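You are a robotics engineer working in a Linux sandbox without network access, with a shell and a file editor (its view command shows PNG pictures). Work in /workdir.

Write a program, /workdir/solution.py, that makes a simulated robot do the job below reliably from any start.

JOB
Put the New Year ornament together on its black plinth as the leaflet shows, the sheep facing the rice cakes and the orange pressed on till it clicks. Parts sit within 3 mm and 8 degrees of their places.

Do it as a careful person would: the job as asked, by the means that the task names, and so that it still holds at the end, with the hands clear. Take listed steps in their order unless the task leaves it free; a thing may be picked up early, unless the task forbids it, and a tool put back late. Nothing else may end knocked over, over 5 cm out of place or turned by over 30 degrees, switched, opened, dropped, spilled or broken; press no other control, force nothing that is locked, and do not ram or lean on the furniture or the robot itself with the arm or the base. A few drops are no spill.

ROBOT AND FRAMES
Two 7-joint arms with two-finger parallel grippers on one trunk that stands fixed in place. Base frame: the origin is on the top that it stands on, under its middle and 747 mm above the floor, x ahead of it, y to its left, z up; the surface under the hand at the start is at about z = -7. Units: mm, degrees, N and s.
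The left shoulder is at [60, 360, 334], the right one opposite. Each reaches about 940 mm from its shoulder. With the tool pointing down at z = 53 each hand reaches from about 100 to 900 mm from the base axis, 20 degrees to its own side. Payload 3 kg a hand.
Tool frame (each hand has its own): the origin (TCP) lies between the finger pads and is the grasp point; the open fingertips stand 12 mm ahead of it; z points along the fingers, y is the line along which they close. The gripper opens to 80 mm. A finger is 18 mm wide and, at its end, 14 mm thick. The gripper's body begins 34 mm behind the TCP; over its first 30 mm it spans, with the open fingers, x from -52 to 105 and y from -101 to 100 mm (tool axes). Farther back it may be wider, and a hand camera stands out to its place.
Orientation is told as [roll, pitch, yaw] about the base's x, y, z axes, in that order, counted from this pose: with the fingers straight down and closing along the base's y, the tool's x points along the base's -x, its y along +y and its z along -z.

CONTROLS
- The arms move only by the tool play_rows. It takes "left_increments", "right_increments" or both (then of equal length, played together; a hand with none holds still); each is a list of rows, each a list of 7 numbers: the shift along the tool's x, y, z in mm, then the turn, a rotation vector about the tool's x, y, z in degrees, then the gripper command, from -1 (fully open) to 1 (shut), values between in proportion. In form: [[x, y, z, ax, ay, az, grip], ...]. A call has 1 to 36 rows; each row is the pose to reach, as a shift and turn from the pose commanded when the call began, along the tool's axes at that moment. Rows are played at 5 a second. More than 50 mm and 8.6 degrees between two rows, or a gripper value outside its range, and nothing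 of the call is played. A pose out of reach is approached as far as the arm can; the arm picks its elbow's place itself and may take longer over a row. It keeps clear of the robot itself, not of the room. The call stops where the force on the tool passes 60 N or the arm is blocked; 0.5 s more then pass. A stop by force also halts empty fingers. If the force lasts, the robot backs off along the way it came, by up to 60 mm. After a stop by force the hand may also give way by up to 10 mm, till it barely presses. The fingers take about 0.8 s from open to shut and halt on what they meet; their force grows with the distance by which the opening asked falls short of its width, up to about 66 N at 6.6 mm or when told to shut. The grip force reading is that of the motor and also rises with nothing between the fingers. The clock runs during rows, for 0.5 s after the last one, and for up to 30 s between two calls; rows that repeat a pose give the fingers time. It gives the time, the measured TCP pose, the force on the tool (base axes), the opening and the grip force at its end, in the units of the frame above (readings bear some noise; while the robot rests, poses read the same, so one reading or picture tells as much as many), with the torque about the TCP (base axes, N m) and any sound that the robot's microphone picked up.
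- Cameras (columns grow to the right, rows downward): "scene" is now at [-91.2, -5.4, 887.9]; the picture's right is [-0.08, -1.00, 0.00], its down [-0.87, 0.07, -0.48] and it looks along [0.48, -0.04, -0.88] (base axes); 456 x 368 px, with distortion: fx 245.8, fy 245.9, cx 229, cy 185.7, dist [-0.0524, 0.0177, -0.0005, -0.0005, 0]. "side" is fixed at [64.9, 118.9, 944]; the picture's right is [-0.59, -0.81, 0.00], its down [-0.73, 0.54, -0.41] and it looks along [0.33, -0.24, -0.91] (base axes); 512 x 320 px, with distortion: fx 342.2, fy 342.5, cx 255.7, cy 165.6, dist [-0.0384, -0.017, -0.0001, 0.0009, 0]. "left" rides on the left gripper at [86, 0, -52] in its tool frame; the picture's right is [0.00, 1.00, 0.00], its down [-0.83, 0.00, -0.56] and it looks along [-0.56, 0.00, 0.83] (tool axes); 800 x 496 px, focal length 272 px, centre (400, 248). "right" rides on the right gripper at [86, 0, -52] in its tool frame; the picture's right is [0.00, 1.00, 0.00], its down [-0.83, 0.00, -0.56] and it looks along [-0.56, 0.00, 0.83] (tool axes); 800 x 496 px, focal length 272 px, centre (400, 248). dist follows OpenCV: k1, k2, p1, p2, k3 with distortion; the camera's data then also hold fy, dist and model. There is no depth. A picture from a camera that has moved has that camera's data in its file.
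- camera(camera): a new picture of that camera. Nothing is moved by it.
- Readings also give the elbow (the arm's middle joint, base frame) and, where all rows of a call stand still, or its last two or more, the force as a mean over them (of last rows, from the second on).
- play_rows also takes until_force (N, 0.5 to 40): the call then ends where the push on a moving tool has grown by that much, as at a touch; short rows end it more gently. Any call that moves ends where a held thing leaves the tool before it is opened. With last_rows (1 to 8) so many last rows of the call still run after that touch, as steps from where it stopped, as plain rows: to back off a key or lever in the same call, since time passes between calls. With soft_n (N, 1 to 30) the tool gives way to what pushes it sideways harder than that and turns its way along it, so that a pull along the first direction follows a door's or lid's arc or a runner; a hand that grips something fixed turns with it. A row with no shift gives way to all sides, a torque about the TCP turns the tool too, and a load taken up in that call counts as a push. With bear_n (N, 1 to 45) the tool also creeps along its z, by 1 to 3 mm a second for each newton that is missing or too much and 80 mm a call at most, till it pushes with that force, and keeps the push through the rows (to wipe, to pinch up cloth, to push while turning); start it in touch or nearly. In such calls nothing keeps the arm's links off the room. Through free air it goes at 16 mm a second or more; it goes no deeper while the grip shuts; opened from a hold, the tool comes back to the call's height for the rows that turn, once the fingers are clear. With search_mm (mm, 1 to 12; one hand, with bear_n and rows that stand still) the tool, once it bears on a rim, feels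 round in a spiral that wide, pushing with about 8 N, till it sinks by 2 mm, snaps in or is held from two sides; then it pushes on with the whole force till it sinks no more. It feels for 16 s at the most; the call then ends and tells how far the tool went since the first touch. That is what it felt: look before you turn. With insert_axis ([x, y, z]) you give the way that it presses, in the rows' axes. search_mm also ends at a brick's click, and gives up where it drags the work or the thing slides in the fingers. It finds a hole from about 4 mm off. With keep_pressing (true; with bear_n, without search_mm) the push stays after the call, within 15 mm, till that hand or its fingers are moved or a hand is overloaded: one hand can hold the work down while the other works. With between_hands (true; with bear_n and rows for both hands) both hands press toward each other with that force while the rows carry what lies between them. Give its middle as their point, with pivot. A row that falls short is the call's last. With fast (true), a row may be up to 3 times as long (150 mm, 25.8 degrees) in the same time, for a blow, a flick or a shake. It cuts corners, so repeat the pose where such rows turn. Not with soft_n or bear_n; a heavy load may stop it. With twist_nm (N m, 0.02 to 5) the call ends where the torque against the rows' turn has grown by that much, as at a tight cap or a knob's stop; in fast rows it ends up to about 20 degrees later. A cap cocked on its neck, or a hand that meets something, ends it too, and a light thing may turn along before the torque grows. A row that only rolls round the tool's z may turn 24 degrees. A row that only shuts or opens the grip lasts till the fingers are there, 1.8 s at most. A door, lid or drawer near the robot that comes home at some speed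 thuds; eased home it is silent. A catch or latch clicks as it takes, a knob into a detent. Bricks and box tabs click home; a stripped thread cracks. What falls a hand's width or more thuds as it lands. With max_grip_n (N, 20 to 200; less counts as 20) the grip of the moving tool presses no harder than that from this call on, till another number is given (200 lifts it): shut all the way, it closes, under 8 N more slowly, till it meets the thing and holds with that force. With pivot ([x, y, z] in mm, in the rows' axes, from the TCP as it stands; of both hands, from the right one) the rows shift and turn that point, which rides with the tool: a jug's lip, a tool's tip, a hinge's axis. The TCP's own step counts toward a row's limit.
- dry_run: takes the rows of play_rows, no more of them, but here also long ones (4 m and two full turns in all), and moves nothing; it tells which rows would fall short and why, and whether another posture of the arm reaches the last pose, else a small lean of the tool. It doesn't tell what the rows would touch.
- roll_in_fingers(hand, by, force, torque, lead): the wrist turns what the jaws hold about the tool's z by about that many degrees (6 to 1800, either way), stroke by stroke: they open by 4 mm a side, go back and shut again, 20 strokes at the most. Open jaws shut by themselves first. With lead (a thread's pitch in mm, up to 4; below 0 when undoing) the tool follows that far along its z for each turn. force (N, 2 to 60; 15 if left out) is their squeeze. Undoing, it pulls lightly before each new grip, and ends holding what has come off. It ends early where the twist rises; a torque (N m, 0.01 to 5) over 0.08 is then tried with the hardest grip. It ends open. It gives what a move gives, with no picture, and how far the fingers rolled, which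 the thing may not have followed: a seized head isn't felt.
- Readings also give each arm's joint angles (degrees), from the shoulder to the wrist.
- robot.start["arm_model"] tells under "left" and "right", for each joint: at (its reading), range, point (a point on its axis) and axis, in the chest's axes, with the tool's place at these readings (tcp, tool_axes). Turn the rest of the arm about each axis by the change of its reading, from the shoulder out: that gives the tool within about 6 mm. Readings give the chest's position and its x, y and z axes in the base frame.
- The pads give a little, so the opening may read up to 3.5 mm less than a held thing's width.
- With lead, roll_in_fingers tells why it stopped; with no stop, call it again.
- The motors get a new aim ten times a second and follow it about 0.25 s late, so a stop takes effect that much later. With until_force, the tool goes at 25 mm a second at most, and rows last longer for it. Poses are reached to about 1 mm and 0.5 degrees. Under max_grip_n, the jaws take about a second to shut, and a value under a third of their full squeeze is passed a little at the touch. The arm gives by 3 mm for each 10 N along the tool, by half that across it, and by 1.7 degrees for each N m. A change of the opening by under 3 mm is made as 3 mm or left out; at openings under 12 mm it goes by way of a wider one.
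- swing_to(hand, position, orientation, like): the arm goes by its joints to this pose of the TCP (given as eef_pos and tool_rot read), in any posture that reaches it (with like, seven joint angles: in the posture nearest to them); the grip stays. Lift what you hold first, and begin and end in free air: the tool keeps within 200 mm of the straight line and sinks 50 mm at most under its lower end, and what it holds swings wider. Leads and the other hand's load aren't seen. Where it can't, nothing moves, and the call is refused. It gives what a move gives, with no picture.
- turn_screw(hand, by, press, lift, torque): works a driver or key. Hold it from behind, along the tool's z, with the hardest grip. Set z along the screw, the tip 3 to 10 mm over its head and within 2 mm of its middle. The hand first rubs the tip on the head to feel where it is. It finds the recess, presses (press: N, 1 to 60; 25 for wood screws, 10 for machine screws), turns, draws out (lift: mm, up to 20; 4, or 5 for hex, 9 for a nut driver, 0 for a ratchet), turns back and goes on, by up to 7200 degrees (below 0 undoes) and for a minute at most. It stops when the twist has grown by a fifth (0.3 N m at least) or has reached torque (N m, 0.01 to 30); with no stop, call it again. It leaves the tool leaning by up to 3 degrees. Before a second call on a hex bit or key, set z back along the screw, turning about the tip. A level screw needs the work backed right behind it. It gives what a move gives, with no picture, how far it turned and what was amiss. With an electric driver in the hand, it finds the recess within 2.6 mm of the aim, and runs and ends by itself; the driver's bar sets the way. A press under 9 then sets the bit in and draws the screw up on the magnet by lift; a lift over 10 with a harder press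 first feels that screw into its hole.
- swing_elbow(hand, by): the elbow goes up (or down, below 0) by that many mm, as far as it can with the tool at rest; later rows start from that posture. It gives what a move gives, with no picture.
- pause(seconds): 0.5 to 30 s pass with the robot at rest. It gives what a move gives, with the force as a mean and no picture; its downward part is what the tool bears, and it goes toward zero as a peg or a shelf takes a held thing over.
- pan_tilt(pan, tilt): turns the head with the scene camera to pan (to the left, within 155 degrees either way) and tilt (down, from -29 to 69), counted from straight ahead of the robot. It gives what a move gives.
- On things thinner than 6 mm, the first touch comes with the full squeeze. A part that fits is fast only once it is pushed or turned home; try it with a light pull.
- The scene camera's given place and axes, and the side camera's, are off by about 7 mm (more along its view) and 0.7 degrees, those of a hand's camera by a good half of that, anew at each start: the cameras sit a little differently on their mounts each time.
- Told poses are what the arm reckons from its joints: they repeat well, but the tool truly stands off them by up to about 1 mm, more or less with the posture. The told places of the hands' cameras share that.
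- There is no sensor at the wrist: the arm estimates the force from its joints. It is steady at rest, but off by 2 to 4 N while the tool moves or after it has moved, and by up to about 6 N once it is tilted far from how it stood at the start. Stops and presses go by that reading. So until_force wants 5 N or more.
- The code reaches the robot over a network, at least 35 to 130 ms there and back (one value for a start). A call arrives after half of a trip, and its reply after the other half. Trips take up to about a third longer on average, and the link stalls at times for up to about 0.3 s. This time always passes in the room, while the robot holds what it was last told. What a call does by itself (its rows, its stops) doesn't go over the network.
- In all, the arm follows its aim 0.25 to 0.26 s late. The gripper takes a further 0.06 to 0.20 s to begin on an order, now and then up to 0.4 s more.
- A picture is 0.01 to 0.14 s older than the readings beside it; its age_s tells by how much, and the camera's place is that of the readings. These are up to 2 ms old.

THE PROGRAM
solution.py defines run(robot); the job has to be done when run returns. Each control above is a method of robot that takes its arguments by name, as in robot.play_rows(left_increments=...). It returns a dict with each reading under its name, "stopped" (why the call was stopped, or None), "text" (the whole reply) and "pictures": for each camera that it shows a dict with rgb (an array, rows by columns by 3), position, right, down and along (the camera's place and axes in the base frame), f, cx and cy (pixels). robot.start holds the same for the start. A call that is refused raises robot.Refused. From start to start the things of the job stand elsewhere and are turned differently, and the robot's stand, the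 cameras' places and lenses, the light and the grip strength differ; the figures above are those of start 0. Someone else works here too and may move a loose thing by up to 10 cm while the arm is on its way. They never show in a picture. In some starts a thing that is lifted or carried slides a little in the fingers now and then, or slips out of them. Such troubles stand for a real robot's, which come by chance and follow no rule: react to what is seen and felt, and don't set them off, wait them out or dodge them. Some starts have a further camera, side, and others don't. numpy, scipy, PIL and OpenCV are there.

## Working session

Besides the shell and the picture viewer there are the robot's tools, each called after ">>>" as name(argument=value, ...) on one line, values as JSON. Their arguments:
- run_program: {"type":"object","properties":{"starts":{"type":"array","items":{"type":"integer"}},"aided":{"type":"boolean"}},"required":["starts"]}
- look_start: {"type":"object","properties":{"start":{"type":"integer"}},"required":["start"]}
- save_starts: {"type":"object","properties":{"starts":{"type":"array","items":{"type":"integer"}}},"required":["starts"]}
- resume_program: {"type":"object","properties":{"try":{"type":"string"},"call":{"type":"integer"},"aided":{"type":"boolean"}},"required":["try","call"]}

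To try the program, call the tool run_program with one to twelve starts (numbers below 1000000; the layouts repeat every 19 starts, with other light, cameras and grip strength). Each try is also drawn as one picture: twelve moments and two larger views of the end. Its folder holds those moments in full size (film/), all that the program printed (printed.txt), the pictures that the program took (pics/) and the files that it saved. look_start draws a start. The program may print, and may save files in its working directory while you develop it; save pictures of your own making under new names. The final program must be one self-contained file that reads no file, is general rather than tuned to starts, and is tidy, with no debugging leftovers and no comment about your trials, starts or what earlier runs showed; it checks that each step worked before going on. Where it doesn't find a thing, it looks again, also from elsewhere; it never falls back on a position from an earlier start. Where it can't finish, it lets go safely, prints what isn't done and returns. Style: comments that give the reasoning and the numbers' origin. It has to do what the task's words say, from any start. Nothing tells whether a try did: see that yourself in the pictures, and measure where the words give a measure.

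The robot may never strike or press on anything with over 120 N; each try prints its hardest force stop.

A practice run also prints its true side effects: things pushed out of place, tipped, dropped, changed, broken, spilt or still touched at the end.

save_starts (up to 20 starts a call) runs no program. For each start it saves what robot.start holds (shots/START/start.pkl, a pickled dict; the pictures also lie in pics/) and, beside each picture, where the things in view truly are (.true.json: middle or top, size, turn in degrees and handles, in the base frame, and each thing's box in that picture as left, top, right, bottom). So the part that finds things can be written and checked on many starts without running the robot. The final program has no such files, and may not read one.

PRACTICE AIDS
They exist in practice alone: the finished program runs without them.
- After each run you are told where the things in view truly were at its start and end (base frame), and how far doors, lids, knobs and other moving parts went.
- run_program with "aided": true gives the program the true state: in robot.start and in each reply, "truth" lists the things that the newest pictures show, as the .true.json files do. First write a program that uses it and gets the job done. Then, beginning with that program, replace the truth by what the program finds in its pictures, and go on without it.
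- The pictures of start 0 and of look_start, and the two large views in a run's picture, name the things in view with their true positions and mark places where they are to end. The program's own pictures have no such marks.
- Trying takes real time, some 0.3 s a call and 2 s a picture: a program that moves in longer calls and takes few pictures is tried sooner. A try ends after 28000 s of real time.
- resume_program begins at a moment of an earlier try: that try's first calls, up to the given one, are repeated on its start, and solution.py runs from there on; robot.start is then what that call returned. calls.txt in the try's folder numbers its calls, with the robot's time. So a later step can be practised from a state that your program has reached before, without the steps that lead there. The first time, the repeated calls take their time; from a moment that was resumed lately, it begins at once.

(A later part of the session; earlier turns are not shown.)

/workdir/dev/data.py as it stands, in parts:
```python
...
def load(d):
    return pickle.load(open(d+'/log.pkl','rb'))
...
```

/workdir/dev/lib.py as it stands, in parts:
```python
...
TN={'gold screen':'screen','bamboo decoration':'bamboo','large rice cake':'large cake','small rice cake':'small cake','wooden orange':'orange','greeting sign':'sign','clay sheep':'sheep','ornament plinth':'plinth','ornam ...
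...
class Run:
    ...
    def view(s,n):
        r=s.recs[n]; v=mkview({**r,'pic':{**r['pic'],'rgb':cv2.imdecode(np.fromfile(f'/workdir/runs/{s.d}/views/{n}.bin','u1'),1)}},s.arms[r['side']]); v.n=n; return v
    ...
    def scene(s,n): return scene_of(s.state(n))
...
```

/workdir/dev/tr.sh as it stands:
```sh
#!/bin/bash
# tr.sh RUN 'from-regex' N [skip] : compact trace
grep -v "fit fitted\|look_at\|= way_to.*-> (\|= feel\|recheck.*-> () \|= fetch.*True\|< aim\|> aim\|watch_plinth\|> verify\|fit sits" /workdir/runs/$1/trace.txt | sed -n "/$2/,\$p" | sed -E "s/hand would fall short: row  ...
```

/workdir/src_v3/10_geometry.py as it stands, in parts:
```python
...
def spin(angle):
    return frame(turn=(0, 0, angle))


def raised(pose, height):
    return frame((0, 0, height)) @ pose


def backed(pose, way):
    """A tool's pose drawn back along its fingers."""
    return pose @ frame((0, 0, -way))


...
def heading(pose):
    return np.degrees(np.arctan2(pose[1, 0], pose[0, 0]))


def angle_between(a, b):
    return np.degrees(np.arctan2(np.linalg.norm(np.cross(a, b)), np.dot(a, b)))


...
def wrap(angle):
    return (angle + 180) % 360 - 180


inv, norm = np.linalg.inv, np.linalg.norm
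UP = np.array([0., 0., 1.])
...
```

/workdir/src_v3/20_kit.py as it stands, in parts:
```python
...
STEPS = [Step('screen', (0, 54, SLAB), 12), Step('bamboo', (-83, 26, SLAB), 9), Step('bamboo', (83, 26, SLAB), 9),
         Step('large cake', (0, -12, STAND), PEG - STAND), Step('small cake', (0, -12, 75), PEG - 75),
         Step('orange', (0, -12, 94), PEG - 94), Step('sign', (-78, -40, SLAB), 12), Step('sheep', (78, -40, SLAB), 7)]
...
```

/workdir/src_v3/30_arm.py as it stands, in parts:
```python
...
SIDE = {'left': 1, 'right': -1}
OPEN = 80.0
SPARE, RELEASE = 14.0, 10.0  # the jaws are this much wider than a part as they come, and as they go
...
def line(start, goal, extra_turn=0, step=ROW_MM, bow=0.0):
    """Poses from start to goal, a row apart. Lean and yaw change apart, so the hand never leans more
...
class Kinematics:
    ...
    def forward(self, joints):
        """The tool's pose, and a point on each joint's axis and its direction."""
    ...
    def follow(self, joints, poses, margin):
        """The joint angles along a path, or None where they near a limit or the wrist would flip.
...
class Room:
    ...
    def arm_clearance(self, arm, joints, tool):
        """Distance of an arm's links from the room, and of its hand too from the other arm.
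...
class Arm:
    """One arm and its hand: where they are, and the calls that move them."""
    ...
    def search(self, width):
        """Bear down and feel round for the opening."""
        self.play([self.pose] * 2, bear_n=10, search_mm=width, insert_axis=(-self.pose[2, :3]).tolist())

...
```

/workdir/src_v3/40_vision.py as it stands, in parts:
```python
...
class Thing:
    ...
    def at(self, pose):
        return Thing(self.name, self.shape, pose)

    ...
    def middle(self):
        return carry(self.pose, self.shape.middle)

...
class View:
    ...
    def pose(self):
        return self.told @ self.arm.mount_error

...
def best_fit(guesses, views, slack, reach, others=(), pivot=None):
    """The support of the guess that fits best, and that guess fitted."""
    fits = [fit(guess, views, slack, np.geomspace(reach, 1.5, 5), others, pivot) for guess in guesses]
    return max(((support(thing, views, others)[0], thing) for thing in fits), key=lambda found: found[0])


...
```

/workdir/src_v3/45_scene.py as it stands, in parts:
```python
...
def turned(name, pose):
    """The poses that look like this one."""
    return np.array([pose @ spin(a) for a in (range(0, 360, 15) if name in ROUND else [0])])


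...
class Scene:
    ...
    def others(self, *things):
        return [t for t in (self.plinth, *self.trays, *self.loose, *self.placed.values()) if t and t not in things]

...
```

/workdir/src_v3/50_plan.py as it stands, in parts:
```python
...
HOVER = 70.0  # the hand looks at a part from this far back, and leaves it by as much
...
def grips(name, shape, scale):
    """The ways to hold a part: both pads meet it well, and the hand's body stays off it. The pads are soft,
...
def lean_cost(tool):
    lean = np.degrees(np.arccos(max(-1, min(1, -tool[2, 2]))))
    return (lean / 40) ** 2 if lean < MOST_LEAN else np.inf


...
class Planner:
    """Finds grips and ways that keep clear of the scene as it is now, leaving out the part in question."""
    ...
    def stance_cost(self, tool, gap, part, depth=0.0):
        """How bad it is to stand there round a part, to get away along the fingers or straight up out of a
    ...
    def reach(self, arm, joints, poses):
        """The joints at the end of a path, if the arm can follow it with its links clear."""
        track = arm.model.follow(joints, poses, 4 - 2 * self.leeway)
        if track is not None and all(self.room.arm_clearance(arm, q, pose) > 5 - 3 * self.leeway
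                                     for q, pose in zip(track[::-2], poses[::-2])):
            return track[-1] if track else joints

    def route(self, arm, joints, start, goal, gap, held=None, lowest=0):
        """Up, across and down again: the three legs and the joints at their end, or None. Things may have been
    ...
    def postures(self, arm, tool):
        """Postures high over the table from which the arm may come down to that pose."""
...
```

```bash
cd /workdir && W=170 dev/tr.sh 014_start15 'do orange' 60; echo ....; grep -n "inspect" -A 40 runs/014_start15/trace.txt | grep -v "watch_plinth\|way_to" | cut -c1-170 | head -50
```

```text
 483 106 > do orange
 483 119 = fetch orange[245.5 309.9 -2.3 0.2 0.1 6.7] [24] -> False 
 483 126 > search_table 0
 512 130 = find orange map -> (0.68, orange[ 245.9 309.5 -1.6 -0.2 0.4 -173.5]) 
 512 144 = fetch orange[ 245.9 309.5 -1.6 -0.2 0.4 -173.5] [24] -> False 
 512 152 > search_table 1
 542 156 = find orange map -> (0.64, orange[ 245.4 309.6 -1.6 -0.2 0.4 -179.6]) 
 542 170 = fetch orange[ 245.4 309.6 -1.6 -0.2 0.4 -179.6] [24] -> False 
 542 179 > search_table 2
 576 184 = find orange map -> (0.59, orange[245.5 309.7 -2 0.3 0.2 -2.2]) 
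 576 197 = fetch orange[245.5 309.7 -2 0.3 0.2 -2.2] [24] -> False 
 580 215 > take orange[245.5 309.7 -2 0.3 0.2 -2.2] Pick(right [ 68 -30 0 137 0 73 71.] grip[ 2.5 0 16.2 0 0 30 0 ] w29.8)
 584 215 settle orange (view133) 0.75 [-0.26 -0.69 0.28 -0.01 -0.02 -1.14]
 586 215 settle orange (view133, view134) 0.66 [-0.29 -0.6 0.16 -0.02 -0.04 -0.98]
 588 215 play r 9 [ 0.3 0.1 25.2 0.2 0.3 0.1 -0.1] uf8.0 | pos [248.0, 308.9, 14.2] F [-0.4, 1.1, 2.3] gap 43.9 0.0 | 
 589 215 play r 2 [0 0 0 0 0 0 1.] {} | pos [248.4, 309.2, 14.4] F [-1.4, 0.3, 0.8] gap 27.3 65.0 | 
 591 215 = watch_held right view135 -> 0.54 [ 2.93 -0.19 16.52 -0.16 -0.12 30.65 0 ]
 591 215 > put_down right [272.7 31.6 91.3 177.2 0 0 0 ] [36]
 597 217 = bring right [36] -> [ 404 -296 5.5 -62.8 0 0 0 ] 
 598 217 = watch_held right view137 -> 0.51 [ 2.87 0.25 16.15 -0.04 0 30.87 0 ]
 598 217 > lower right [ 404 -296 5.5 -62.8 0 0 0 ] 17.87
 602 217 play r 11 [-11.1 0.2 18 -0.3 0.1 -0.1 1 ] uf8.0 | pos [401.8, -293.5, 20.9] F [0.7, 1.8, 1.2] gap 27.3 64.9 | 
 602 217 < lower -> True 
 603 217 play r 2 [0 0 0 0 0 0 0.] {} | pos [401.8, -293.5, 20.8] F [0.7, 1.6, -0.3] gap 38.5 0.1 | 
 610 217 > take orange[ 403.5 -296.1 5.1 0 0 43.8] Pick(right [ 11 -30 0 137 0 73 -33.] grip[ 0 0 14.9 0 0 0 0 ] w29.8)
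 614 217 settle orange (view140) 0.58 [-0.34 0.33 -0.37 -0.02 0 -0.65]
 616 217 settle orange (view140, view141) 0.56 [-0.22 0.3 -0.69 -0.02 -0.08 0.54]
 618 217 play r 9 [ 0 0.2 24.8 0.4 0.1 -0.1 -0.1] uf8.0 | pos [403.2, -295.8, 20.5] F [-0.9, 1.7, 2.6] gap 43.4 0.0 | 
 619 217 play r 2 [ 0 0 0 0 0 0 1.] {} | pos [403.1, -296.2, 20.4] F [0.3, 2.2, 3.6] gap 27.8 64.7 | 
 621 218 = watch_held right view142 -> 0.40 [-0.33 0.32 16.21 0.1 0.17 0.24 0 ]
 621 218 > insert right orange
 626 218 = bring right [24] -> [ 272.7 31.6 91.3 -107.8 0 0 0 ] 
 627 218 = watch_held right view144 -> 0.38 [ 0.17 0.31 16.49 0.06 0.2 0.02 0 ]
 629 219 = watch_held right view145 -> 0.36 [ 0.01 0.03 16.23 0.07 0.17 0.32 0 ]
 629 219 > lower right [ 273.1 31.6 91.5 -107.7 0 0 0 ] 9.93
 633 219 play r 7 [-1 -0.2 12.8 0 0 -0.2 1 ] uf8.0 | pos [272.9, 32.2, 108.7] F [-0.4, -1.1, 6.8] gap 27.8 64.4 | 
 633 219 < lower -> True 
 633 219 > press right (22)
 634 220 play r 7 [-0.1 0 13.8 0 0 0 1 ] uf22 | pos [272.8, 32.0, 107.6] F [0.3, 0.4, 0.8] gap 27.8 64.4 | TOUCH ['heard: snap']
 635 220 play r 2 [ 0 0 0 0 0 0 0.] {} | pos [272.8, 32.0, 107.6] F [-0.1, -0.1, 0.8] gap 39.0 0.1 | 
 637 220 = sits orange view146 -> True 
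 637 220 > do sign
 641 220 > take sign[393.8 297.2 4 -1.2 -0.4 -1.6] Pick(right [ 66 -30 0 137 0 73 -112.] grip[ -1.8 0 59.4 180 0 -15 0 ] w6.0)
 645 221 settle sign (view148) 0.80 [0.47 0.18 0.05 0.2 0.01 1.39]
 647 221 settle sign (view148, view149) 0.76 [0.46 0.21 0.15 0.33 0.04 1.8 ]
 649 221 play r 9 [ 0.5 0.3 25.4 0.2 0 -0.2 0.5] uf8.0 | pos [392.6, 298.2, 62.8] F [0.4, 0.8, 0.4] gap 20.0 0.0 | 
 650 221 play r 2 [0 0 0 0 0 0 1.] {} | pos [392.6, 298.2, 62.9] F [0.3, 1.0, 0.5] gap 6.0 65.2 | 
 652 221 = watch_held right view150 -> 0.77 [ -1.08 -0.18 58.42 179.9 -0.21 -15.35 0 ]
 652 221 > insert right sign
 657 221 = bring right ((0, [194.1 7.4 18.1 177.3 0 0 0 ])) -> [194.1 7.4 18.1 177.3 0 0 0 ] 
 658 221 = watch_held right view152 -> 0.65 [ -0.99 0.03 58.56 -179.9 -0.03 -15.34 0 ]
 660 222 = watch_held right view153 -> 0.75 [ -1.01 -0.18 58.58 179.64 -0.09 -15.49 0 ]
 660 222 > lower right [194.6 7.9 18.2 177.2 0 0 0 ] 11.91
 662 222 play r 8 [-4 -0.1 14.9 0.3 0 0.4 1 ] uf8.0 | pos [194.1, 7.8, 76.5] F [0.4, 1.2, 1.7] gap 6.0 64.8 | TOUCH 
 662 222 < lower -> True 
 663 222 play r 2 [0 0 0 0 0 0 0.6] {} | pos [194.1, 7.8, 76.4] F [0.4, 1.3, 1.1] gap 16.9 0.0 | 
 665 222 = sits sign view154 -> True 
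 665 222 > do sheep
 671 224 > take sheep[ 233.3 -181.2 -1.8 -0.1 0.3 -63.2] Pick(left [ 72 -30 0 137 0 73 8.] grip[ 4.3 0 31.5 0 0 15 0 ] w21.7)
 675 225 settle sheep (view156) 0.46 [-0.54 -0.68 0.25 0.03 -0.03 -0.65]
....
737: 697  228  > inspect
739- 703  228    = look_at left [272.8  43.3  50. ] -> view163 
741- 709  228    = look_at left [272.8  43.3  50. ] -> view164 
742- 709  228    = recheck (view163, view164) -> () 
743- 709  228    > verify screen (view163, view164)
745- 709  228        fit sits screen 3 0.43 [ 0.  -0.  -1.  -0.3  0.1  0.9]
746- 709  228      = sits screen view163 -> True 
747- 709  228    > verify bamboo (view163, view164)
749- 709  229        fit sits bamboo 5 0.42 [-0.1 -0.   0.5 -0.3  0.3 38.2]
750- 709  229      = sits bamboo view163 -> False 
752- 709  229        fit sits bamboo 5 0.38 [ 0.   0.1  0.1  0.3  0.1 31.4]
753- 709  230      = sits bamboo view164 -> True 
754- 709  230    > verify bamboo (view163, view164)
756- 709  230        fit sits bamboo 5 0.36 [-0.1  0.   0.6  0.7  0.1 39.7]
757- 709  231      = sits bamboo view163 -> False 
759- 709  231        fit sits bamboo 5 0.45 [ 0.1  0.1  1.3  0.5 -0.6 22.6]
760- 709  232      = sits bamboo view164 -> False 
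763- 709  232      = look_at left [273.5  43.2  49.5] -> None 
765- 715  232      = look_at left [273.5  43.2  49.5] -> view165 
766- 715  232      = recheck (view165) -> () 
768- 715  232        fit sits bamboo 5 0.35 [-0.  -0.   0.2  0.2  0.7 30.5]
769- 715  233      = sits bamboo view165 -> True 
770- 715  233    > verify sign (view163, view164)
772- 715  233        fit sits sign 3 0.66 [0.1 0.2 0.6 0.  0.7 1.4]
773- 715  233      = sits sign view163 -> True 
774- 715  233    > verify sheep (view163, view164)
776- 715  233        fit sits sheep 1 0.54 [-0.  -0.5  0.7 -0.2  1.3 -0.4]
777- 715  233      = sits sheep view163 -> True 
```

```bash
cd /workdir && cat src/50_plan.py
```

```text
# ---------------------------------------------------------------- planning

HOVER = 70.0  # the hand looks at a part from this far back, and leaves it by as much
MOST_LEAN = 65.0

Grip = collections.namedtuple('Grip', 'pose width cost')  # pose: the tool in the part's frame
# A way to fetch a part: the posture to begin in, where the tool grips, the legs to over the part, and the rest of the way.
Pick = collections.namedtuple('Pick', 'arm joints grip tool legs rest')


@functools.lru_cache(None)
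def grips(name, shape, scale):
    """The ways to hold a part: both pads meet it well, and the hand's body stays off it. The pads are soft,
    so a part that they meet far from their middles tips over between them, and a small slide loses it."""
    found = []
    for point, yaws, cost in PINCHES[name]:
        for yaw, lean, back in itertools.product(yaws, range(-135, 136, 15), (0, 3, 5, 7, 9, 11)):
            pose = backed(tool_pose(np.multiply(point, scale), yaw) @ frame(turn=(0, lean, 0)), back)
            points = carry(inv(pose), shape.cloud)
            x, y, z = points.T
            passed, padded = y[(np.abs(x) < 10) & (z < 13)], points[(np.abs(x) < 9) & (-7 < z) & (z < 12)]
            if len(padded) and np.ptp(passed) - np.ptp(padded[:, 1]) < 0.8:
                ends = padded[:, 1].min(), padded[:, 1].max()
                off = max(norm(padded[np.abs(padded[:, 1] - end) < 0.6].mean(0)[::2] - (0, 2.5)) for end in ends)
                pose = pose @ frame((0, sum(ends) / 2, 0))
                if off < 7.5 and HAND.distance(carry(inv(pose), shape.cloud[z < -25])).min(initial=99) > 3:
                    found.append(Grip(pose, np.ptp(ends), cost + 0.025 * off ** 2 + 0.03 * back))
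    return found


def lean_cost(tool):
    lean = np.degrees(np.arccos(max(-1, min(1, -tool[2, 2]))))
    return (lean / 40) ** 2 if lean < MOST_LEAN else np.inf


def stretch_cost(arm, tool):
    """An arm works best with its wrist some 480 mm from its shoulder, and hardly folds to under 290."""
    way = norm(tool[:3, 3] - 210 * tool[:3, 2] - arm.shoulder)
    return ((way - 480) / 350) ** 2 + max(0, 310 - way) / 15


class Planner:
    """Finds grips and ways that keep clear of the scene as it is now, leaving out the part in question."""

    def __init__(self, scene, part=None, leeway=0.0):
        self.scene, self.things = scene, scene.others(part)
        self.leeway = leeway  # a plan that is under way may cut its margins by this much
        easel = [Thing('easel', scene.shapes['easel'], scene.leaflet.pose)] if scene.leaflet else []
        # The screen has play in its slot, and may lean either way.
        leaning = [t.at(t.pose @ frame(turn=(lean, 0, 0))) for t in self.things if t.name == 'screen' for lean in (-3, 3)]
        self.room = Room(scene.table, [carry(t.pose, t.shape.cloud) for t in self.things + easel + leaning])
        self.top = max((carry(t.pose, t.shape.corners)[:, 2].max() - scene.table for t in self.things), default=0)

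    def stance_cost(self, tool, gap, part, depth=0.0):
        """How bad it is to stand there round a part, to get away along the fingers or straight up out of a
        socket that deep, and to see the part or the socket's rim from there."""
        floor, body, fingers = part.bottom, np.inf, np.inf
        if fingertips(tool, gap) < floor + 1 - self.leeway:
            return np.inf
        for pose in [backed(tool, way) for way in (0, 12, 35, HOVER)] + [raised(tool, (depth + 30) * k) for k in (0.3, 0.6, 1)]:
            body, fingers = np.minimum((body, fingers), self.room.hand_clearance(pose, gap, floor))
            if body < 2 - self.leeway or fingers < 1.2 - self.leeway:
                return np.inf
        eye, target = carry(raised(tool, 15), CAMERA), part.pose[:3, 3] + depth * UP if depth else part.middle
        hidden = any(thing.cast(eye, (target - eye)[None])[0][0] < 0.8 for thing in self.things)
        return (max(0, 15 - body) / 9) ** 2 + (max(0, 7 - fingers) / 4) ** 2 + hidden

    def clear(self, poses, gap, held, margin):
        for pose in poses:
            if min(self.room.hand_clearance(pose, gap)) < margin - self.leeway:
                return False
            if held and self.room.part_clearance(pose @ held.pose, held.shape) < min(margin, 15) - self.leeway:
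                return False
        return True

    def reach(self, arm, joints, poses):
        """The joints at the end of a path, if the arm can follow it with its links clear."""
        track = arm.model.follow(joints, poses, 4 - 2 * self.leeway)
        if track is not None and all(self.room.arm_clearance(arm, q, pose) > 5 - 3 * self.leeway
                                     for q, pose in zip(track[::-2], poses[::-2])):
            return track[-1] if track else joints

    def route(self, arm, joints, start, goal, gap, held=None, lowest=0):
        """Up, across and down again: the three legs and the joints at their end, or None. Things may have been
        moved, so it crosses over the tallest of them. It may bow forward, as the arm can't fold tightly
        enough to pass close by its shoulder."""
        hang = max(12, goal[2, 3] - carry(goal @ held.pose, held.shape.corners)[:, 2].min()) if held else 12
        level = max(min(start[2, 3], goal[2, 3]), self.scene.table + max(lowest, self.top + hang + 12))
        for extra, bow in itertools.product((0, 360, -360), (0, 70, 140)):
            if abs(wrap(unfold(goal)[3] - unfold(start)[3]) + extra) > 320 or bow > norm(goal[:2, 3] - start[:2, 3]) / 2:
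                continue
            for height in np.arange(level, max(level, 400) + 1, 35):
                a, b = (raised(pose, max(0, height - pose[2, 3])) for pose in (start, goal))
                across = line(a, b, extra, 20, bow)
                if self.clear(across[2:-2], gap, held, 22) and self.clear(across[:2] + across[-2:] + line(b, goal, step=20), gap, held, 2):
                    legs = [line(start, a), line(a, b, extra, bow=bow), line(b, goal)]
                    legs = [[] if np.allclose(leg[-1], begin) else leg for leg, begin in zip(legs, (start, a, b))]
                    end = self.reach(arm, joints, sum(legs, []))
                    if end is not None:
                        return legs, end
                    break

    def postures(self, arm, tool):
        """Postures high over the table from which the arm may come down to that pose."""
        x, y, _ = backed(tool, 150)[:3, 3] - arm.shoulder
        bearing = np.clip(np.degrees(np.arctan2(y, x)), -75, 75)
        for elbow, turns in itertools.product((0, 30, -30), (0, 360, -360)):
            joints = arm.posture(bearing, unfold(tool)[3] + turns, elbow)
            if arm.model.limits[0, 6] + 10 < joints[6] < arm.model.limits[1, 6] - 10:
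                yield joints

    def placings(self, arm, part, grip, goals, depth):
        """The best few goals to which that arm can take a part in that grip, with their costs, best first."""
        def rated():
            rough = [(cost + lean_cost(goal @ grip.pose) + stretch_cost(arm, goal @ grip.pose), goal) for cost, goal in goals]
            for cost, goal in sorted((option for option in rough if option[0] < np.inf), key=lambda option: option[0]):
                cost += self.stance_cost(goal @ grip.pose, grip.width + RELEASE, part.at(goal), depth)
                if cost < np.inf:
                    yield cost, goal

        return sorted(itertools.islice(rated(), 16), key=lambda option: option[0])

    def carries(self, arm, joints, start, part, grip, options, depth):
        """Ways to get the part from start to those goals, best first: each goal, the legs to over it, and the
        legs down to it and away."""
        def effort(option):
            return option[0] + abs(wrap(unfold(option[1] @ grip.pose)[3] - unfold(start)[3])) / 400

        for _, goal in sorted(options, key=effort)[:8]:
            tool = goal @ grip.pose
            over = raised(tool, depth + 25)
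            way = self.route(arm, joints, start, over, grip.width, part.at(inv(grip.pose)))
            rest = [line(over, tool), line(tool, backed(tool, HOVER))]
            if way and self.reach(arm, way[1], sum(rest, [])) is not None:
                yield goal, way[0], rest

    def picks(self, arms, part, goals, depth, shunned=(), patience=50):
        """Arms, postures and grips that take the part to one of the goals, best first.
        Candidates are rated by their leans at first, and fully only when they come to the top."""
        ways = grips(part.name, part.shape, self.scene.scale) if goals else []
        placings = functools.lru_cache(None)(lambda arm, k: self.placings(arm, part, ways[k], goals, depth))
        queue, count, poses = [], itertools.count(), turned(part.name, part.pose)
        for (k, grip), arm in itertools.product(enumerate(ways), arms):
            tools = [tool for tool in poses @ grip.pose if lean_cost(tool) < np.inf]
            least = tools and min(cost + lean_cost(goal @ grip.pose) + stretch_cost(arm, goal @ grip.pose) for cost, goal in goals)
            queue += [(grip.cost + least + lean_cost(tool) + stretch_cost(arm, tool), next(count), least, 0, k, arm, tool)
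                      for tool in tools if least < np.inf]
        heapq.heapify(queue)
        failed = list(shunned) * 2
        while queue and len(failed) < 2 * len(shunned) + patience:
            cost, _, assumed, counted, k, arm, tool = heapq.heappop(queue)
            # What is like a failed try comes later.
            cost += sum(other is arm and np.trace(pose[:3, :3].T @ tool[:3, :3]) > 2.5 for other, pose in failed[counted:])
            if assumed is not None:
                cost += self.stance_cost(tool, min(ways[k].width + SPARE, OPEN), part)
                cost += placings(arm, k)[0][0] - assumed if cost < np.inf and placings(arm, k) else np.inf
            if cost == np.inf:
                continue
            if queue and cost > queue[0][0]:
                heapq.heappush(queue, (cost, next(count), None, len(failed), k, arm, tool))
                continue
            failed.append((arm, tool))
            hover, lifted = backed(tool, HOVER), self.scene.lifted(tool, part)
            down_and_up = [line(hover, tool), line(tool, lifted)]
            for joints in self.postures(arm, tool):
                way = self.route(arm, joints, arm.model.forward(joints)[0], hover, ways[k].width + SPARE)
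                end = self.reach(arm, way[1], sum(down_and_up, [])) if way else None
                onward = end is not None and next(self.carries(arm, end, lifted, part, ways[k], placings(arm, k), depth), None)
                if onward:
                    yield Pick(arm, joints, ways[k], tool, way[0], down_and_up + onward[1] + onward[2])
                    break

    def spots(self, part):
        """The most open places to set a part down, with their costs: flat ones on the trays, and on the table
        between the job's own things, where nothing foreign lies."""
        scene, reach = self.scene, 0.8 * part.shape.radius + 8
        known = [carry(t.pose, t.shape.corners)[:, :2] for t in self.things]
        hull = ConvexHull(np.vstack(known + [carry(scene.leaflet.pose, [(-150, -98, 0), (150, -98, 0)])[:, :2]])).equations
        spots = np.mgrid[200:620:12, -500:500:12].reshape(2, -1).T
        heights = self.room.points[:, 2] - scene.table
        rims, standing = (cKDTree(self.room.points[heights > least, :2]).query(spots)[0] for least in (FLOOR + 2, 26))
        costs = (np.maximum(130 - standing, 0) / 80) ** 2 + (norm(spots - (420, 0), axis=1) / 450) ** 2
        costs[(rims < reach) | ((spots @ hull[:, :2].T + hull[:, 2]).max(1) > -reach)] = np.inf
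        for _ in range(6):
            if costs.min() < np.inf:
                yield costs.min(), spots[costs.argmin()]
                costs[norm(spots - spots[costs.argmin()], axis=1) < 70] = np.inf

    def stations(self, part, turns):
        """Goals for setting a part down for a while, in any of these attitudes."""
        return [(cost, self.scene.grounded(part.at(frame((*(spot - part.at(turn).middle[:2]), 0)) @ turn)).pose)
                for cost, spot in self.spots(part) for turn in turns]

    def waypoints(self, part, seat):
        """Lists of goals that bring a part nearer to how it is to stand at its seat, the most helpful first."""
        scene, yaws = self.scene, [spin(heading(seat) + a) for a in range(0, 360, 60)]
        now = part.pose.copy()
        now[:3, 3] = 0
        if part.name in RACKS:  # these can't stand by themselves
            yield [(0, scene.racked(tray).pose @ spin(a)) for tray in scene.trays if tray.name == part.name + ' tray' for a in (0, 180)]
        else:
            for rest in (frame(turn=turn) for turn in RESTS[part.name]):
                if rest[2, 2] > min(now[2, 2] + 0.2, 0.99):
                    yield self.stations(part, [yaw @ rest for yaw in yaws])
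        if now[2, 2] < 0.9:
            yield self.stations(part, [yaw @ now for yaw in yaws])

    def detours(self, arms, part, step):
        """For a part that no grip takes straight to its seat: what to move first, and to which goals. Best
        are those from which the seat can be reached. If the part is boxed in, a neighbour has to go."""
        scene, doubtful = self.scene, []

        def onward(goal):
            return any(self.picks(arms, part.at(goal), scene.goals(step), step.depth * scene.scale, patience=4))

        for goals in self.waypoints(part, scene.seat(step)):
            goals = [(cost, goal) for cost, goal in goals if max(apart(goal, part.pose)) > 30]
            if any(self.picks(arms, part, goals, RACK_DEPTH, patience=25)):
                yield part, [(cost, goal) for cost, goal in goals if onward(goal)]
                doubtful.append((part, goals))
        yield from doubtful
        for other in sorted(scene.loose, key=lambda other: norm(other.middle - part.middle))[1:4]:
            if norm(other.middle - part.middle) < 150:
                yield other, [(cost, goal) for cost, goal in next(Planner(scene, other).waypoints(other, other.pose))
                              if norm(other.at(goal).middle - part.middle) > 150]
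```

```bash
cd /workdir && export OMP_NUM_THREADS=1 OPENBLAS_NUM_THREADS=1 && cat dev/why.py dev/plan_all.py; grep -n "do orange" -B3 runs/014_start15/trace.txt | cut -c1-150
```

```text
# why.py RUN view : why bring finds no way
exec(open('/workdir/dev/lib.py').read())
d,n=sys.argv[1],int(sys.argv[2]); R=Run(d); r=R.recs[n]; sc=R.scene(n+1); S=int(d.split('start')[1])
st=pickle.load(open('shots/0/start.pkl','rb')); arm=Arm(NS(start=st),r['side']); arm.joints=r['joints']; arm.pose=r['pose']; h=R.held(n,sc); held=h.at(inv(r['pose'])@h.pose)
step=[s for s in STEPS if s not in sc.placed][0]; P=Planner(sc,leeway=1.5); grip=Grip(inv(held.pose),r['gap']+1,0); depth=step.depth*sc.scale
opts=P.placings(arm,held,grip,sc.goals(step),depth); print(arm.joints,[round(o[0],1) for o in opts])
for c,g in sc.goals(step)[:4]:
    t=g@grip.pose; print('stance',[np.round(P.room.hand_clearance(p,grip.width+RELEASE,held.at(g).bottom),1) for p in (t,backed(t,12),backed(t,35))],fingertips(t,grip.width+RELEASE)-held.at(g).bottom)
def reach(arm,joints,poses):
    tr=arm.model.follow(joints,poses,-50)
    print('reach',None if tr is None else (np.min(tr,0).round(),np.max(tr,0).round(),min(P.room.arm_clearance(arm,q,p) for q,p in zip(tr,poses))))
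    return Planner.reach(P,arm,joints,poses)
P.reach=reach
print(len(list(P.carries(arm,arm.joints,arm.pose,held,grip,opts,depth))))
exec(open('/workdir/dev/lib.py').read())
for S in map(int,sys.argv[1:]):
    tr=truth_of(S)
    if not tr: continue
    st=pickle.load(open(f'shots/{S}/start.pkl','rb')); arms=[Arm(NS(start=st),s) for s in SIDE]
    sc=true_scene(tr); out=[]; t0=time.time()
    for step in STEPS:
        goal=sc.seat(step)
        for attempt in range(5):
            c=[t for t in sc.loose if t.name==step.name]
            if not c: out.append(step.name+'?'); break
            part=c[0]; P=Planner(sc,part); pk=next(P.picks(arms,part,sc.goals(step),step.depth*sc.scale),None)
            if pk:
                u=unfold(pk.grip.pose); g=P.placings(pk.arm,part,pk.grip,sc.goals(step),step.depth*sc.scale)
                l=lambda T:round(angle_between(T[:3,2],-UP))
                out.append(f'{step.name[:3]} {pk.arm.side[0]}'+(f' y{u[3]:.0f}' if step.name=='bamboo' else f' z{u[2]:.0f}' if step.name in ROUND else '')+(f' {l(pk.tool)}/{l(g[0][1]@pk.grip.pose)}' if norm(u[4:])>1 or step.name=='sheep' else '')+(f' z{u[2]:.0f} tip{angle_between(g[0][1][:3,2],UP):.0f} c{g[0][0]:.1f}' if step.name=='sheep' else ''))
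                sc.loose.remove(part); break
            for o,goals in P.detours(arms,part,step):
                pk=goals and next(Planner(sc,o).picks(arms,o,goals,17),None)
                if pk: break
            if not pk: out.append(step.name.upper()+' NONE'); sc.loose.remove(part); break
            o.pose=pk.tool@inv(pk.grip.pose); g=Planner(sc,o).placings(pk.arm,o,pk.grip,goals,17); o.pose=g[0][1]; out.append(f'[{o.name[:3]}->{o.middle.round()} {o.pose[2,2]:.1f}]')
        sc.placed[step]=Thing(step.name,sc.shapes[step.name],goal)
    print(S,'; '.join(out),round(time.time()-t0),flush=True)
535- 483  105        = watch_plinth view107 small cake -> 0.63 plinth[273.3  43.5  -2.    0.    0.   -2.8]
536- 483  106          fit sits small cake 1 0.47 [ 0.  -0.   0.3 -0.1 -0.  -0.4]
537- 483  106        = sits small cake view107 -> True 
538: 483  106  > do orange
```

```bash
cd /workdir && export OMP_NUM_THREADS=1 OPENBLAS_NUM_THREADS=1 && cat > dev/whypick.py <<'E'
# whypick.py RUN view name : why picks finds nothing
exec(open('/workdir/dev/lib.py').read())
d,n,name=sys.argv[1],int(sys.argv[2]),sys.argv[3]; R=Run(d); sc=R.scene(n)
st=pickle.load(open('shots/0/start.pkl','rb')); arms=[Arm(NS(start=st),s) for s in SIDE]
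print(arms[0].model.limits)
print([(t.name,t.middle.round()) for t in sc.others()])
part=[t for t in sc.loose if t.name==name][0]; step=[s for s in STEPS if s not in sc.placed][0]; P=Planner(sc,part)
ways=grips(part.name,part.shape,sc.scale); C=collections.Counter()
for arm in arms:
  for g in ways:
    for tool in turned(name,part.pose)[::2]@g.pose:
        if lean_cost(tool)==np.inf: continue
        key=(arm.side,round(angle_between(tool[:3,2],-UP)))
        if P.stance_cost(tool,min(g.width+SPARE,OPEN),part)==np.inf: C[key+('stance',)]+=1; continue
        hover=backed(tool,HOVER); why='nopost'
        for j in P.postures(arm,tool):
            s=arm.model.forward(j)[0]
            way=P.route(arm,j,s,hover,g.width+SPARE)
            if not way:
                a,b=raised(s,0),raised(hover,max(0,190-hover[2,3])); path=line(a,b)+line(b,hover)
                tr=arm.model.follow(j,path,-50)
                if why=='nopost':
                  why='route-flip'
                  if tr is not None:
                    tr=np.array(tr); bad=np.flatnonzero(((tr<arm.model.limits[0]+4)|(tr>arm.model.limits[1]-4)).any(0))
                    why='route-limit%s'%bad if len(bad) else 'route-clear' if min(P.room.arm_clearance(arm,q,p) for q,p in zip(tr,path))<5 else 'route-other'
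                continue
            if P.reach(arm,way[1],line(hover,tool)) is None: why='down'; continue
            why='ok'; break
        C[key+(why,)]+=1
for k in sorted(C): print(k,C[k])
E
time python3 dev/whypick.py 014_start15 108 orange
```

```text
[[-164.  -99. -164.    6. -164.  -33. -209.]
 [ 164.   99.  164.  174.  164.  179.  119.]]
[('plinth', array([273.,  44.,  50.])), ('sign tray', array([353., 249.,  11.])), ('screen tray', array([ 346., -255.,   11.])), ('sign', array([394., 298.,  36.])), ('sheep', array([ 232., -178.,   18.])), ('screen', array([276.,  97.,  75.])), ('bamboo', array([192.,  73.,  58.])), ('bamboo', array([357.,  65.,  58.])), ('large cake', array([273.,  32.,  61.])), ('small cake', array([273.,  32.,  82.]))]Traceback (most recent call last):
  File "/workdir/dev/whypick.py", line 7, in <module>
    part=[t for t in sc.loose if t.name==name][0]; step=[s for s in STEPS if s not in sc.placed][0]; P=Planner(sc,part)
         ~~~~~~~~~~~~~~~~~~~~~~~~~~~~~~~~~~~~~^^^
IndexError: list index out of range

real	0m1.396s
user	0m0.578s
sys	0m0.144s
```

```bash
cd /workdir && export OMP_NUM_THREADS=1 OPENBLAS_NUM_THREADS=1 && time python3 dev/whypick.py 014_start15 107 orange | tail -n +4
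```

```text
('left', 0, 'route-limit[3]') 10
('left', 0, 'stance') 62
('left', 15, 'route-flip') 4
('left', 15, 'route-limit[3]') 8
('left', 15, 'stance') 132
('left', 30, 'ok') 7
('left', 30, 'stance') 137
('left', 45, 'ok') 2
('left', 45, 'stance') 142
('left', 60, 'stance') 144
('right', 0, 'route-clear') 10
('right', 0, 'stance') 62
('right', 15, 'route-clear') 12
('right', 15, 'stance') 132
('right', 30, 'ok') 4
('right', 30, 'route-clear') 3
('right', 30, 'stance') 137
('right', 45, 'ok') 2
('right', 45, 'stance') 142
('right', 60, 'stance') 144
real	0m11.714s
user	0m9.728s
sys	0m0.100s
```

```bash
cd /workdir && export OMP_NUM_THREADS=1 OPENBLAS_NUM_THREADS=1 && cat > /tmp/t.py <<'E'
exec(open('/workdir/dev/lib.py').read())
import os
for d in sys.argv[1:]:
    R=Run(d)
    L=[l for l in open(f'runs/{d}/trace.txt') if '= sits bamboo' in l]
    ns=sorted({int(re.search(r'view(\d+)',l).group(1)) for l in L})
    for n in ns:
        if not os.path.exists(f'runs/{d}/views/{n}.bin'): continue
        sc=R.scene(n); v=R.view(n); r=R.recs[n]
        for step,part in sc.placed.items():
            if step.name!='bamboo': continue
            c=[t for t in r['truth'] or [] if TN.get(t['name'])=='bamboo' and norm(np.array(t['centre'])-part.middle)<12]
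            if not c: continue
            ty=wrap(c[0]['yaw']-heading(part.pose)); out=[]
            for yaw in 0,-15,15,-30,30:
                s,t=best_fit([part.at(part.pose@spin(yaw))],[v],(0.7,0.7,2,3,3,12),5,sc.others(part),part.pose)
                out.append('%.2f/%3.0f'%(s,wrap(heading(t.pose)-heading(part.pose))))
            print(d[4:],n,'dist %3.0f true %4.0f |'%(norm(v.pose[:3,3]-part.middle),ty),' '.join(out))
E
python3 /tmp/t.py 013_start2 014_start15 014_start12 014_start13 014_start11 014_start7 014_start14
```

```text
start2 44 dist 165 true    2 | 0.52/  1 0.47/ -8 0.48/  6 0.42/-28 0.39/ 24
start2 53 dist 265 true    2 | 0.53/  1 0.53/ -1 0.49/  8 0.48/-36 0.45/ 30
start2 53 dist 170 true  -21 | 0.30/ -1 0.34/-16 0.30/  5 0.36/-26 0.22/ 30
start2 97 dist 274 true    2 | 0.52/  2 0.52/ -2 0.49/  6 0.46/-16 0.47/ 17
start2 97 dist 219 true  -21 | 0.41/ -9 0.48/-21 0.38/ 10 0.47/-23 0.36/ 27
start15 83 dist 160 true    2 | 0.43/  2 0.39/ -8 0.43/  8 0.33/-31 0.33/ 29
start15 91 dist 210 true    2 | 0.57/  2 0.36/-15 0.56/  4 0.52/-31 0.37/ 26
start15 91 dist 159 true   -1 | 0.44/ -2 0.42/ -7 0.38/ 11 0.34/-25 0.35/ 31
start15 163 dist 275 true    2 | 0.41/  4 0.41/  0 0.43/  8 0.38/-12 0.36/ 23
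start15 163 dist 218 true   -1 | 0.34/  2 0.36/-11 0.34/ 10 0.32/-27 0.32/ 22
start15 164 dist 220 true    2 | 0.37/  2 0.36/ -9 0.36/ 10 0.33/-25 0.34/ 22
start15 164 dist 274 true   -1 | 0.44/ -5 0.44/ -8 0.45/  0 0.40/-20 0.38/ 16
start15 165 dist 282 true    2 | 0.38/  5 0.36/  3 0.37/  7 0.24/-16 0.34/ 10
start15 165 dist 197 true   -1 | 0.34/  0 0.34/-17 0.33/ 13 0.31/-29 0.32/ 27
start12 40 dist 157 true    0 | 0.64/  1 0.51/-11 0.63/  1 0.46/-21 0.41/ 29
start12 58 dist 210 true    0 | 0.65/  0 0.62/ -2 0.61/  1 0.46/-31 0.38/ 28
start12 58 dist 159 true   -2 | 0.50/ -1 0.48/ -4 0.45/  8 0.36/-29 0.40/ 25
start12 101 dist 276 true    0 | 0.43/  2 0.44/ -0 0.42/  4 0.37/-15 0.37/ 20
start12 101 dist 221 true   -2 | 0.46/ -2 0.44/-10 0.43/  6 0.40/-22 0.40/ 26
start13 37 dist 167 true    2 | 0.52/  1 0.43/-13 0.49/  7 0.38/-30 0.39/ 26
start13 45 dist 212 true    2 | 0.28/  1 0.18/-20 0.28/  3 0.19/-34 0.15/ 26
start13 45 dist 158 true   -0 | 0.47/  0 0.45/ -2 0.43/  7 0.33/-29 0.35/ 27
start13 98 dist 276 true    2 | 0.47/  2 0.46/ -3 0.46/  5 0.41/-19 0.41/ 19
start13 98 dist 219 true   -0 | 0.43/ -1 0.42/ -5 0.41/  5 0.36/-25 0.34/ 28
start11 33 dist 161 true   -1 | 0.58/ -0 0.57/ -4 0.58/  3 0.44/-33 0.44/ 26
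start11 42 dist 229 true   -1 | 0.54/  1 0.50/ -6 0.49/  8 0.42/-25 0.44/ 33
start11 42 dist 159 true    0 | 0.58/  1 0.59/ -1 0.59/  3 0.42/-27 0.44/ 23
start11 103 dist 271 true   -1 | 0.54/  0 0.57/ -2 0.54/  3 0.49/-12 0.44/ 22
start11 103 dist 217 true    0 | 0.53/  0 0.50/ -2 0.52/  1 0.38/-21 0.40/ 25
start7 33 dist 162 true    2 | 0.50/  1 0.45/ -6 0.50/  3 0.35/-28 0.35/ 29
start7 41 dist 214 true    1 | 0.68/  1 0.66/ -1 0.67/  1 0.53/-30 0.38/ 27
start7 41 dist 168 true   -1 | 0.57/ -1 0.54/ -4 0.51/  5 0.39/-27 0.41/ 29
start7 96 dist 218 true    1 | 0.41/  2 0.39/ -1 0.40/  3 0.31/-27 0.32/ 22
start7 96 dist 272 true   -1 | 0.48/  0 0.45/ -9 0.48/  2 0.42/-18 0.45/ 14
start14 34 dist 170 true    1 | 0.49/  1 0.46/ -6 0.49/  3 0.37/-24 0.36/ 29
start14 49 dist 214 true    1 | 0.68/  1 0.68/  0 0.69/  1 0.42/-31 0.31/ 26
start14 49 dist 172 true   -1 | 0.52/ -2 0.52/ -3 0.48/  7 0.38/-27 0.38/ 28
start14 100 dist 227 true    1 | 0.46/  0 0.45/ -2 0.44/  2 0.36/-23 0.37/ 25
start14 100 dist 277 true   -1 | 0.50/ -2 0.49/ -5 0.51/  0 0.46/-17 0.44/ 18
```

```bash
cd /workdir && grep -h "settle screen\|settle sign" runs/01[234]_*/trace.txt | sed -E 's/ +/ /g' | awk 'NR%2==0' | cut -c1-110; W=150 dev/tr.sh 014_start12 'do bamboo' 400 | grep -n "bring.*None" ; W=170 dev/tr.sh 014_start7 'do sheep' 50
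```

```text
 317 67 settle sign (view73) 0.88 [ 0.92 2.24 0.07 -0.04 0. -0.52]
 320 107 settle sign (view71) 0.85 [-0.56 -1.92 0.15 -0.06 -0.01 1.93]
 273 65 settle sign (view61) 0.89 [ 0.56 -0.1 0.24 0.05 0.01 -0.2 ]
 273 45 settle sign (view63) 0.87 [ 4.84 2.35 0.04 -0.07 -0. -0.37]
 74 39 settle screen (view17, view18) 0.55 [ 0.42 -0.44 0.09 0.08 -0.01 -0.12]
 899 174 settle sign (view215, view216) 0.57 [-0.14 0.97 0.09 -0.03 0. -1.04]
 81 42 settle screen (view18, view19) 0.68 [ 0.3 -0.02 -0.11 0.07 0.01 -0.11]
 107 43 settle screen (view24, view25) 0.49 [ 0.52 3.8 -0.15 -0. -0.02 0.02]
 340 68 settle sign (view81, view82) 0.68 [ 0.18 -0.21 0.57 0.24 -0.01 0.03]
 85 38 settle screen (view19, view20) 0.69 [-0.02 0.36 0.14 0.21 0. -0.05]
 84 34 settle screen (view19) 0.64 [ 0.19 0.29 0.05 -0.05 -0. 0.08]
 307 115 settle sign (view73) 0.54 [-1.48 -4.36 0.02 -0.02 0.01 -1.45]
 83 44 settle screen (view19) 0.63 [-0.34 -0.46 0.17 0.05 0.04 -0.19]
 303 76 settle sign (view74) 0.52 [ 0.13 -0.38 0.04 0.08 0.01 -0.33]
 86 38 settle screen (view19) 0.75 [-1.08 -0.19 0.13 0. -0.01 -0.03]
 346 129 settle sign (view84) 0.79 [ 0.66 0.77 0.1 -0.17 -0. -0.93]
 98 56 settle screen (view23) 0.57 [ 0.61 0.45 0.08 0.1 -0. -0.35]
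 299 92 settle sign (view74) 0.50 [ 0.18 -0.22 0.11 0.44 0.02 0.53]
 83 39 settle screen (view19) 0.72 [-0.11 -0.37 0.06 -0.1 0. -0.11]
 307 122 settle sign (view75) 0.82 [ 0.5 0.86 0.12 0.23 -0.01 -0.64]
 83 49 settle screen (view19) 0.68 [-0.34 1.4 -0.22 0.58 0.04 0.22]
 645 221 settle sign (view148) 0.80 [0.47 0.18 0.05 0.2 0.01 1.39]
 83 42 settle screen (view19) 0.82 [ 0.5 0.11 -0.13 -0.07 -0.01 -0.05]
 272 70 settle sign (view67) 0.75 [-0.62 0.35 0.19 0.1 -0.03 0.34]
41: 185 108 = bring left ((0, [232 -85.1 13.4 52.8 0 0 0 ])) -> None 
 294 72 > do sheep
 300 74 > take sheep[ 327.2 -210.9 -5.5 -0.3 0.1 22.2] Pick(right [ 28 -30 0 137 0 73 6.] grip[ 4.3 0 31.1 0 0 15 0 ] w21.2)
 304 74 settle sheep (view75) 0.49 [-0.22 0.45 0.25 0 0 -0.96]
 306 75 settle sheep (view75, view76) 0.48 [-0.31 0.38 0.34 0.02 -0.01 -0.73]
 308 75 play r 9 [ 0.8 -0.4 24.8 0.2 0.4 -0.1 0.1] uf8.0 | pos [330.6, -209.1, 26.2] F [0.9, -0.3, 1.7] gap 35.4 0.1 | 
 309 75 play r 2 [0 0 0 0 0 0 1.] {} | pos [330.6, -209.1, 26.2] F [0.8, -0.2, 1.7] gap 21.0 20.7 | 
 311 75 = watch_held right view77 -> 0.41 [ 4.21 -0.06 31.06 0.14 0.12 15.59 0 ]
 311 75 > insert right sheep
 317 75 = bring right ((0, [207.2 32.6 13.6 -7.6 0 0 0 ]), (1.80, [207.2 32.2 15.1 -7.6 170.5 -22.8 0 ]), (2.10, [207.2 32.3 15.6 -7.6 167.5 -22.4 0 ]), (2.40, [207.2 32.
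 318 76 = watch_held right view79 -> 0.33 [ 4.11 -0.16 31.33 -0.27 -0.2 15.47 0 ]
 320 77 = watch_held right view80 -> 0.31 [ 4.26 0 31.28 -0.31 -0.18 15.36 0 ]
 320 77 > lower right [207.7 32.3 16.4 -7.6 164.5 -21.9 0 ] 6.81
 324 77 play r 5 [-2.6 -2.3 8.8 -0.3 -0.2 0.1 1 ] uf8.0 | pos [204.3, 40.2, 47.0] F [1.6, 1.0, 0.0] gap 21.0 21.4 | TOUCH 
 324 77 < lower -> True 
 325 77 play r 2 [0 0 0 0 0 0 0.2] {} | pos [204.3, 40.2, 47.0] F [1.5, 1.3, -0.3] gap 31.8 0.1 | 
 327 77 = sits sheep view81 -> False 
 332 78 = sits sheep view82 -> False 
 338 78 = sits sheep view83 -> False 
 344 78 = sits sheep view84 -> False 
 344 79 fit verify sheep 10 0.46 [ 0.8 1.1 2.8 14 0 0.1]
 344 79 ! verify the sheep does not sit in its place
 344 79 ! insert the sheep does not sit in its place
 344 79 > look_round
 359 81 > take sheep[206.8 32.6 16.6 1.4 21 171 ] Pick(right [ 75 -30 0 137 0 73 -99.] grip[ 4.8 0 33 0 0 15 0 ] w21.2)
 363 82 settle sheep (view89) 0.44 [-0.35 0.56 0.08 0.19 -0.29 0.04]
 365 82 settle sheep (view89, view90) 0.43 [-0.42 0.54 0.29 0.08 -0.28 0.11]
 367 82 play r 9 [-0.2 -0.1 25 0.2 0 -0.2 0.1] uf8.0 | pos [203.3, 40.3, 49.4] F [0.7, 1.4, 0.6] gap 34.8 0.0 | 
 368 82 play r 2 [ 0 0 0 0 0 0 1.] {} | pos [203.3, 40.4, 49.6] F [0.9, 1.9, 1.0] gap 20.7 21.3 | 
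 370 83 = watch_held right view91 -> 0.33 [ 5.63 -0.21 33.39 0.35 0.2 15.05 0 ]
 370 83 > insert right sheep
 375 83 = bring right ((0, [207.8 33.6 13.8 -7.9 0 0 0 ]), (1.80, [207.7 33.2 15.3 -7.9 170.4 -23.6 0 ]), (2.10, [207.8 33.3 15.8 -7.9 167.4 -23.2 0 ]), (2.40, [207.8 33.
 376 84 = watch_held right view93 -> 0.33 [ 5.55 -0.05 33.41 0.24 0.22 14.99 0 ]
 378 84 = watch_held right view94 -> 0.32 [ 5.48 -0.03 33.41 0.25 0.2 15.23 0 ]
 378 85 > lower right [208 33 16.5 -7.8 164.5 -22.5 0 ] 6.81
 382 85 play r 6 [-2.5 -3.1 9.7 0 0 0 1 ] uf8.0 | pos [203.5, 41.5, 49.8] F [0.3, 1.0, 0.7] gap 20.7 21.3 | TOUCH 
 382 85 < lower -> True 
 383 85 play r 2 [ 0 0 0 0 0 0 0.2] {} | pos [203.9, 42.4, 49.7] F [0.4, 1.3, 0.2] gap 31.8 0.0 | 
 385 85 = sits sheep view95 -> True 
 385 85 > inspect
 385 85 = way_to right [253 32.8 169.9 -63 0 0 0 ] -> None 
 385 85 = way_to right [227.6 82.7 252.9 -63 0 0 0 ] -> None 
 390 85 = sits screen view96 -> True 
 390 86 = sits bamboo view96 -> True 
 390 87 = sits bamboo view96 -> True 
 390 87 = sits sign view96 -> True 
 390 88 = sits sheep view96 -> True 
 390 88 > finish
```

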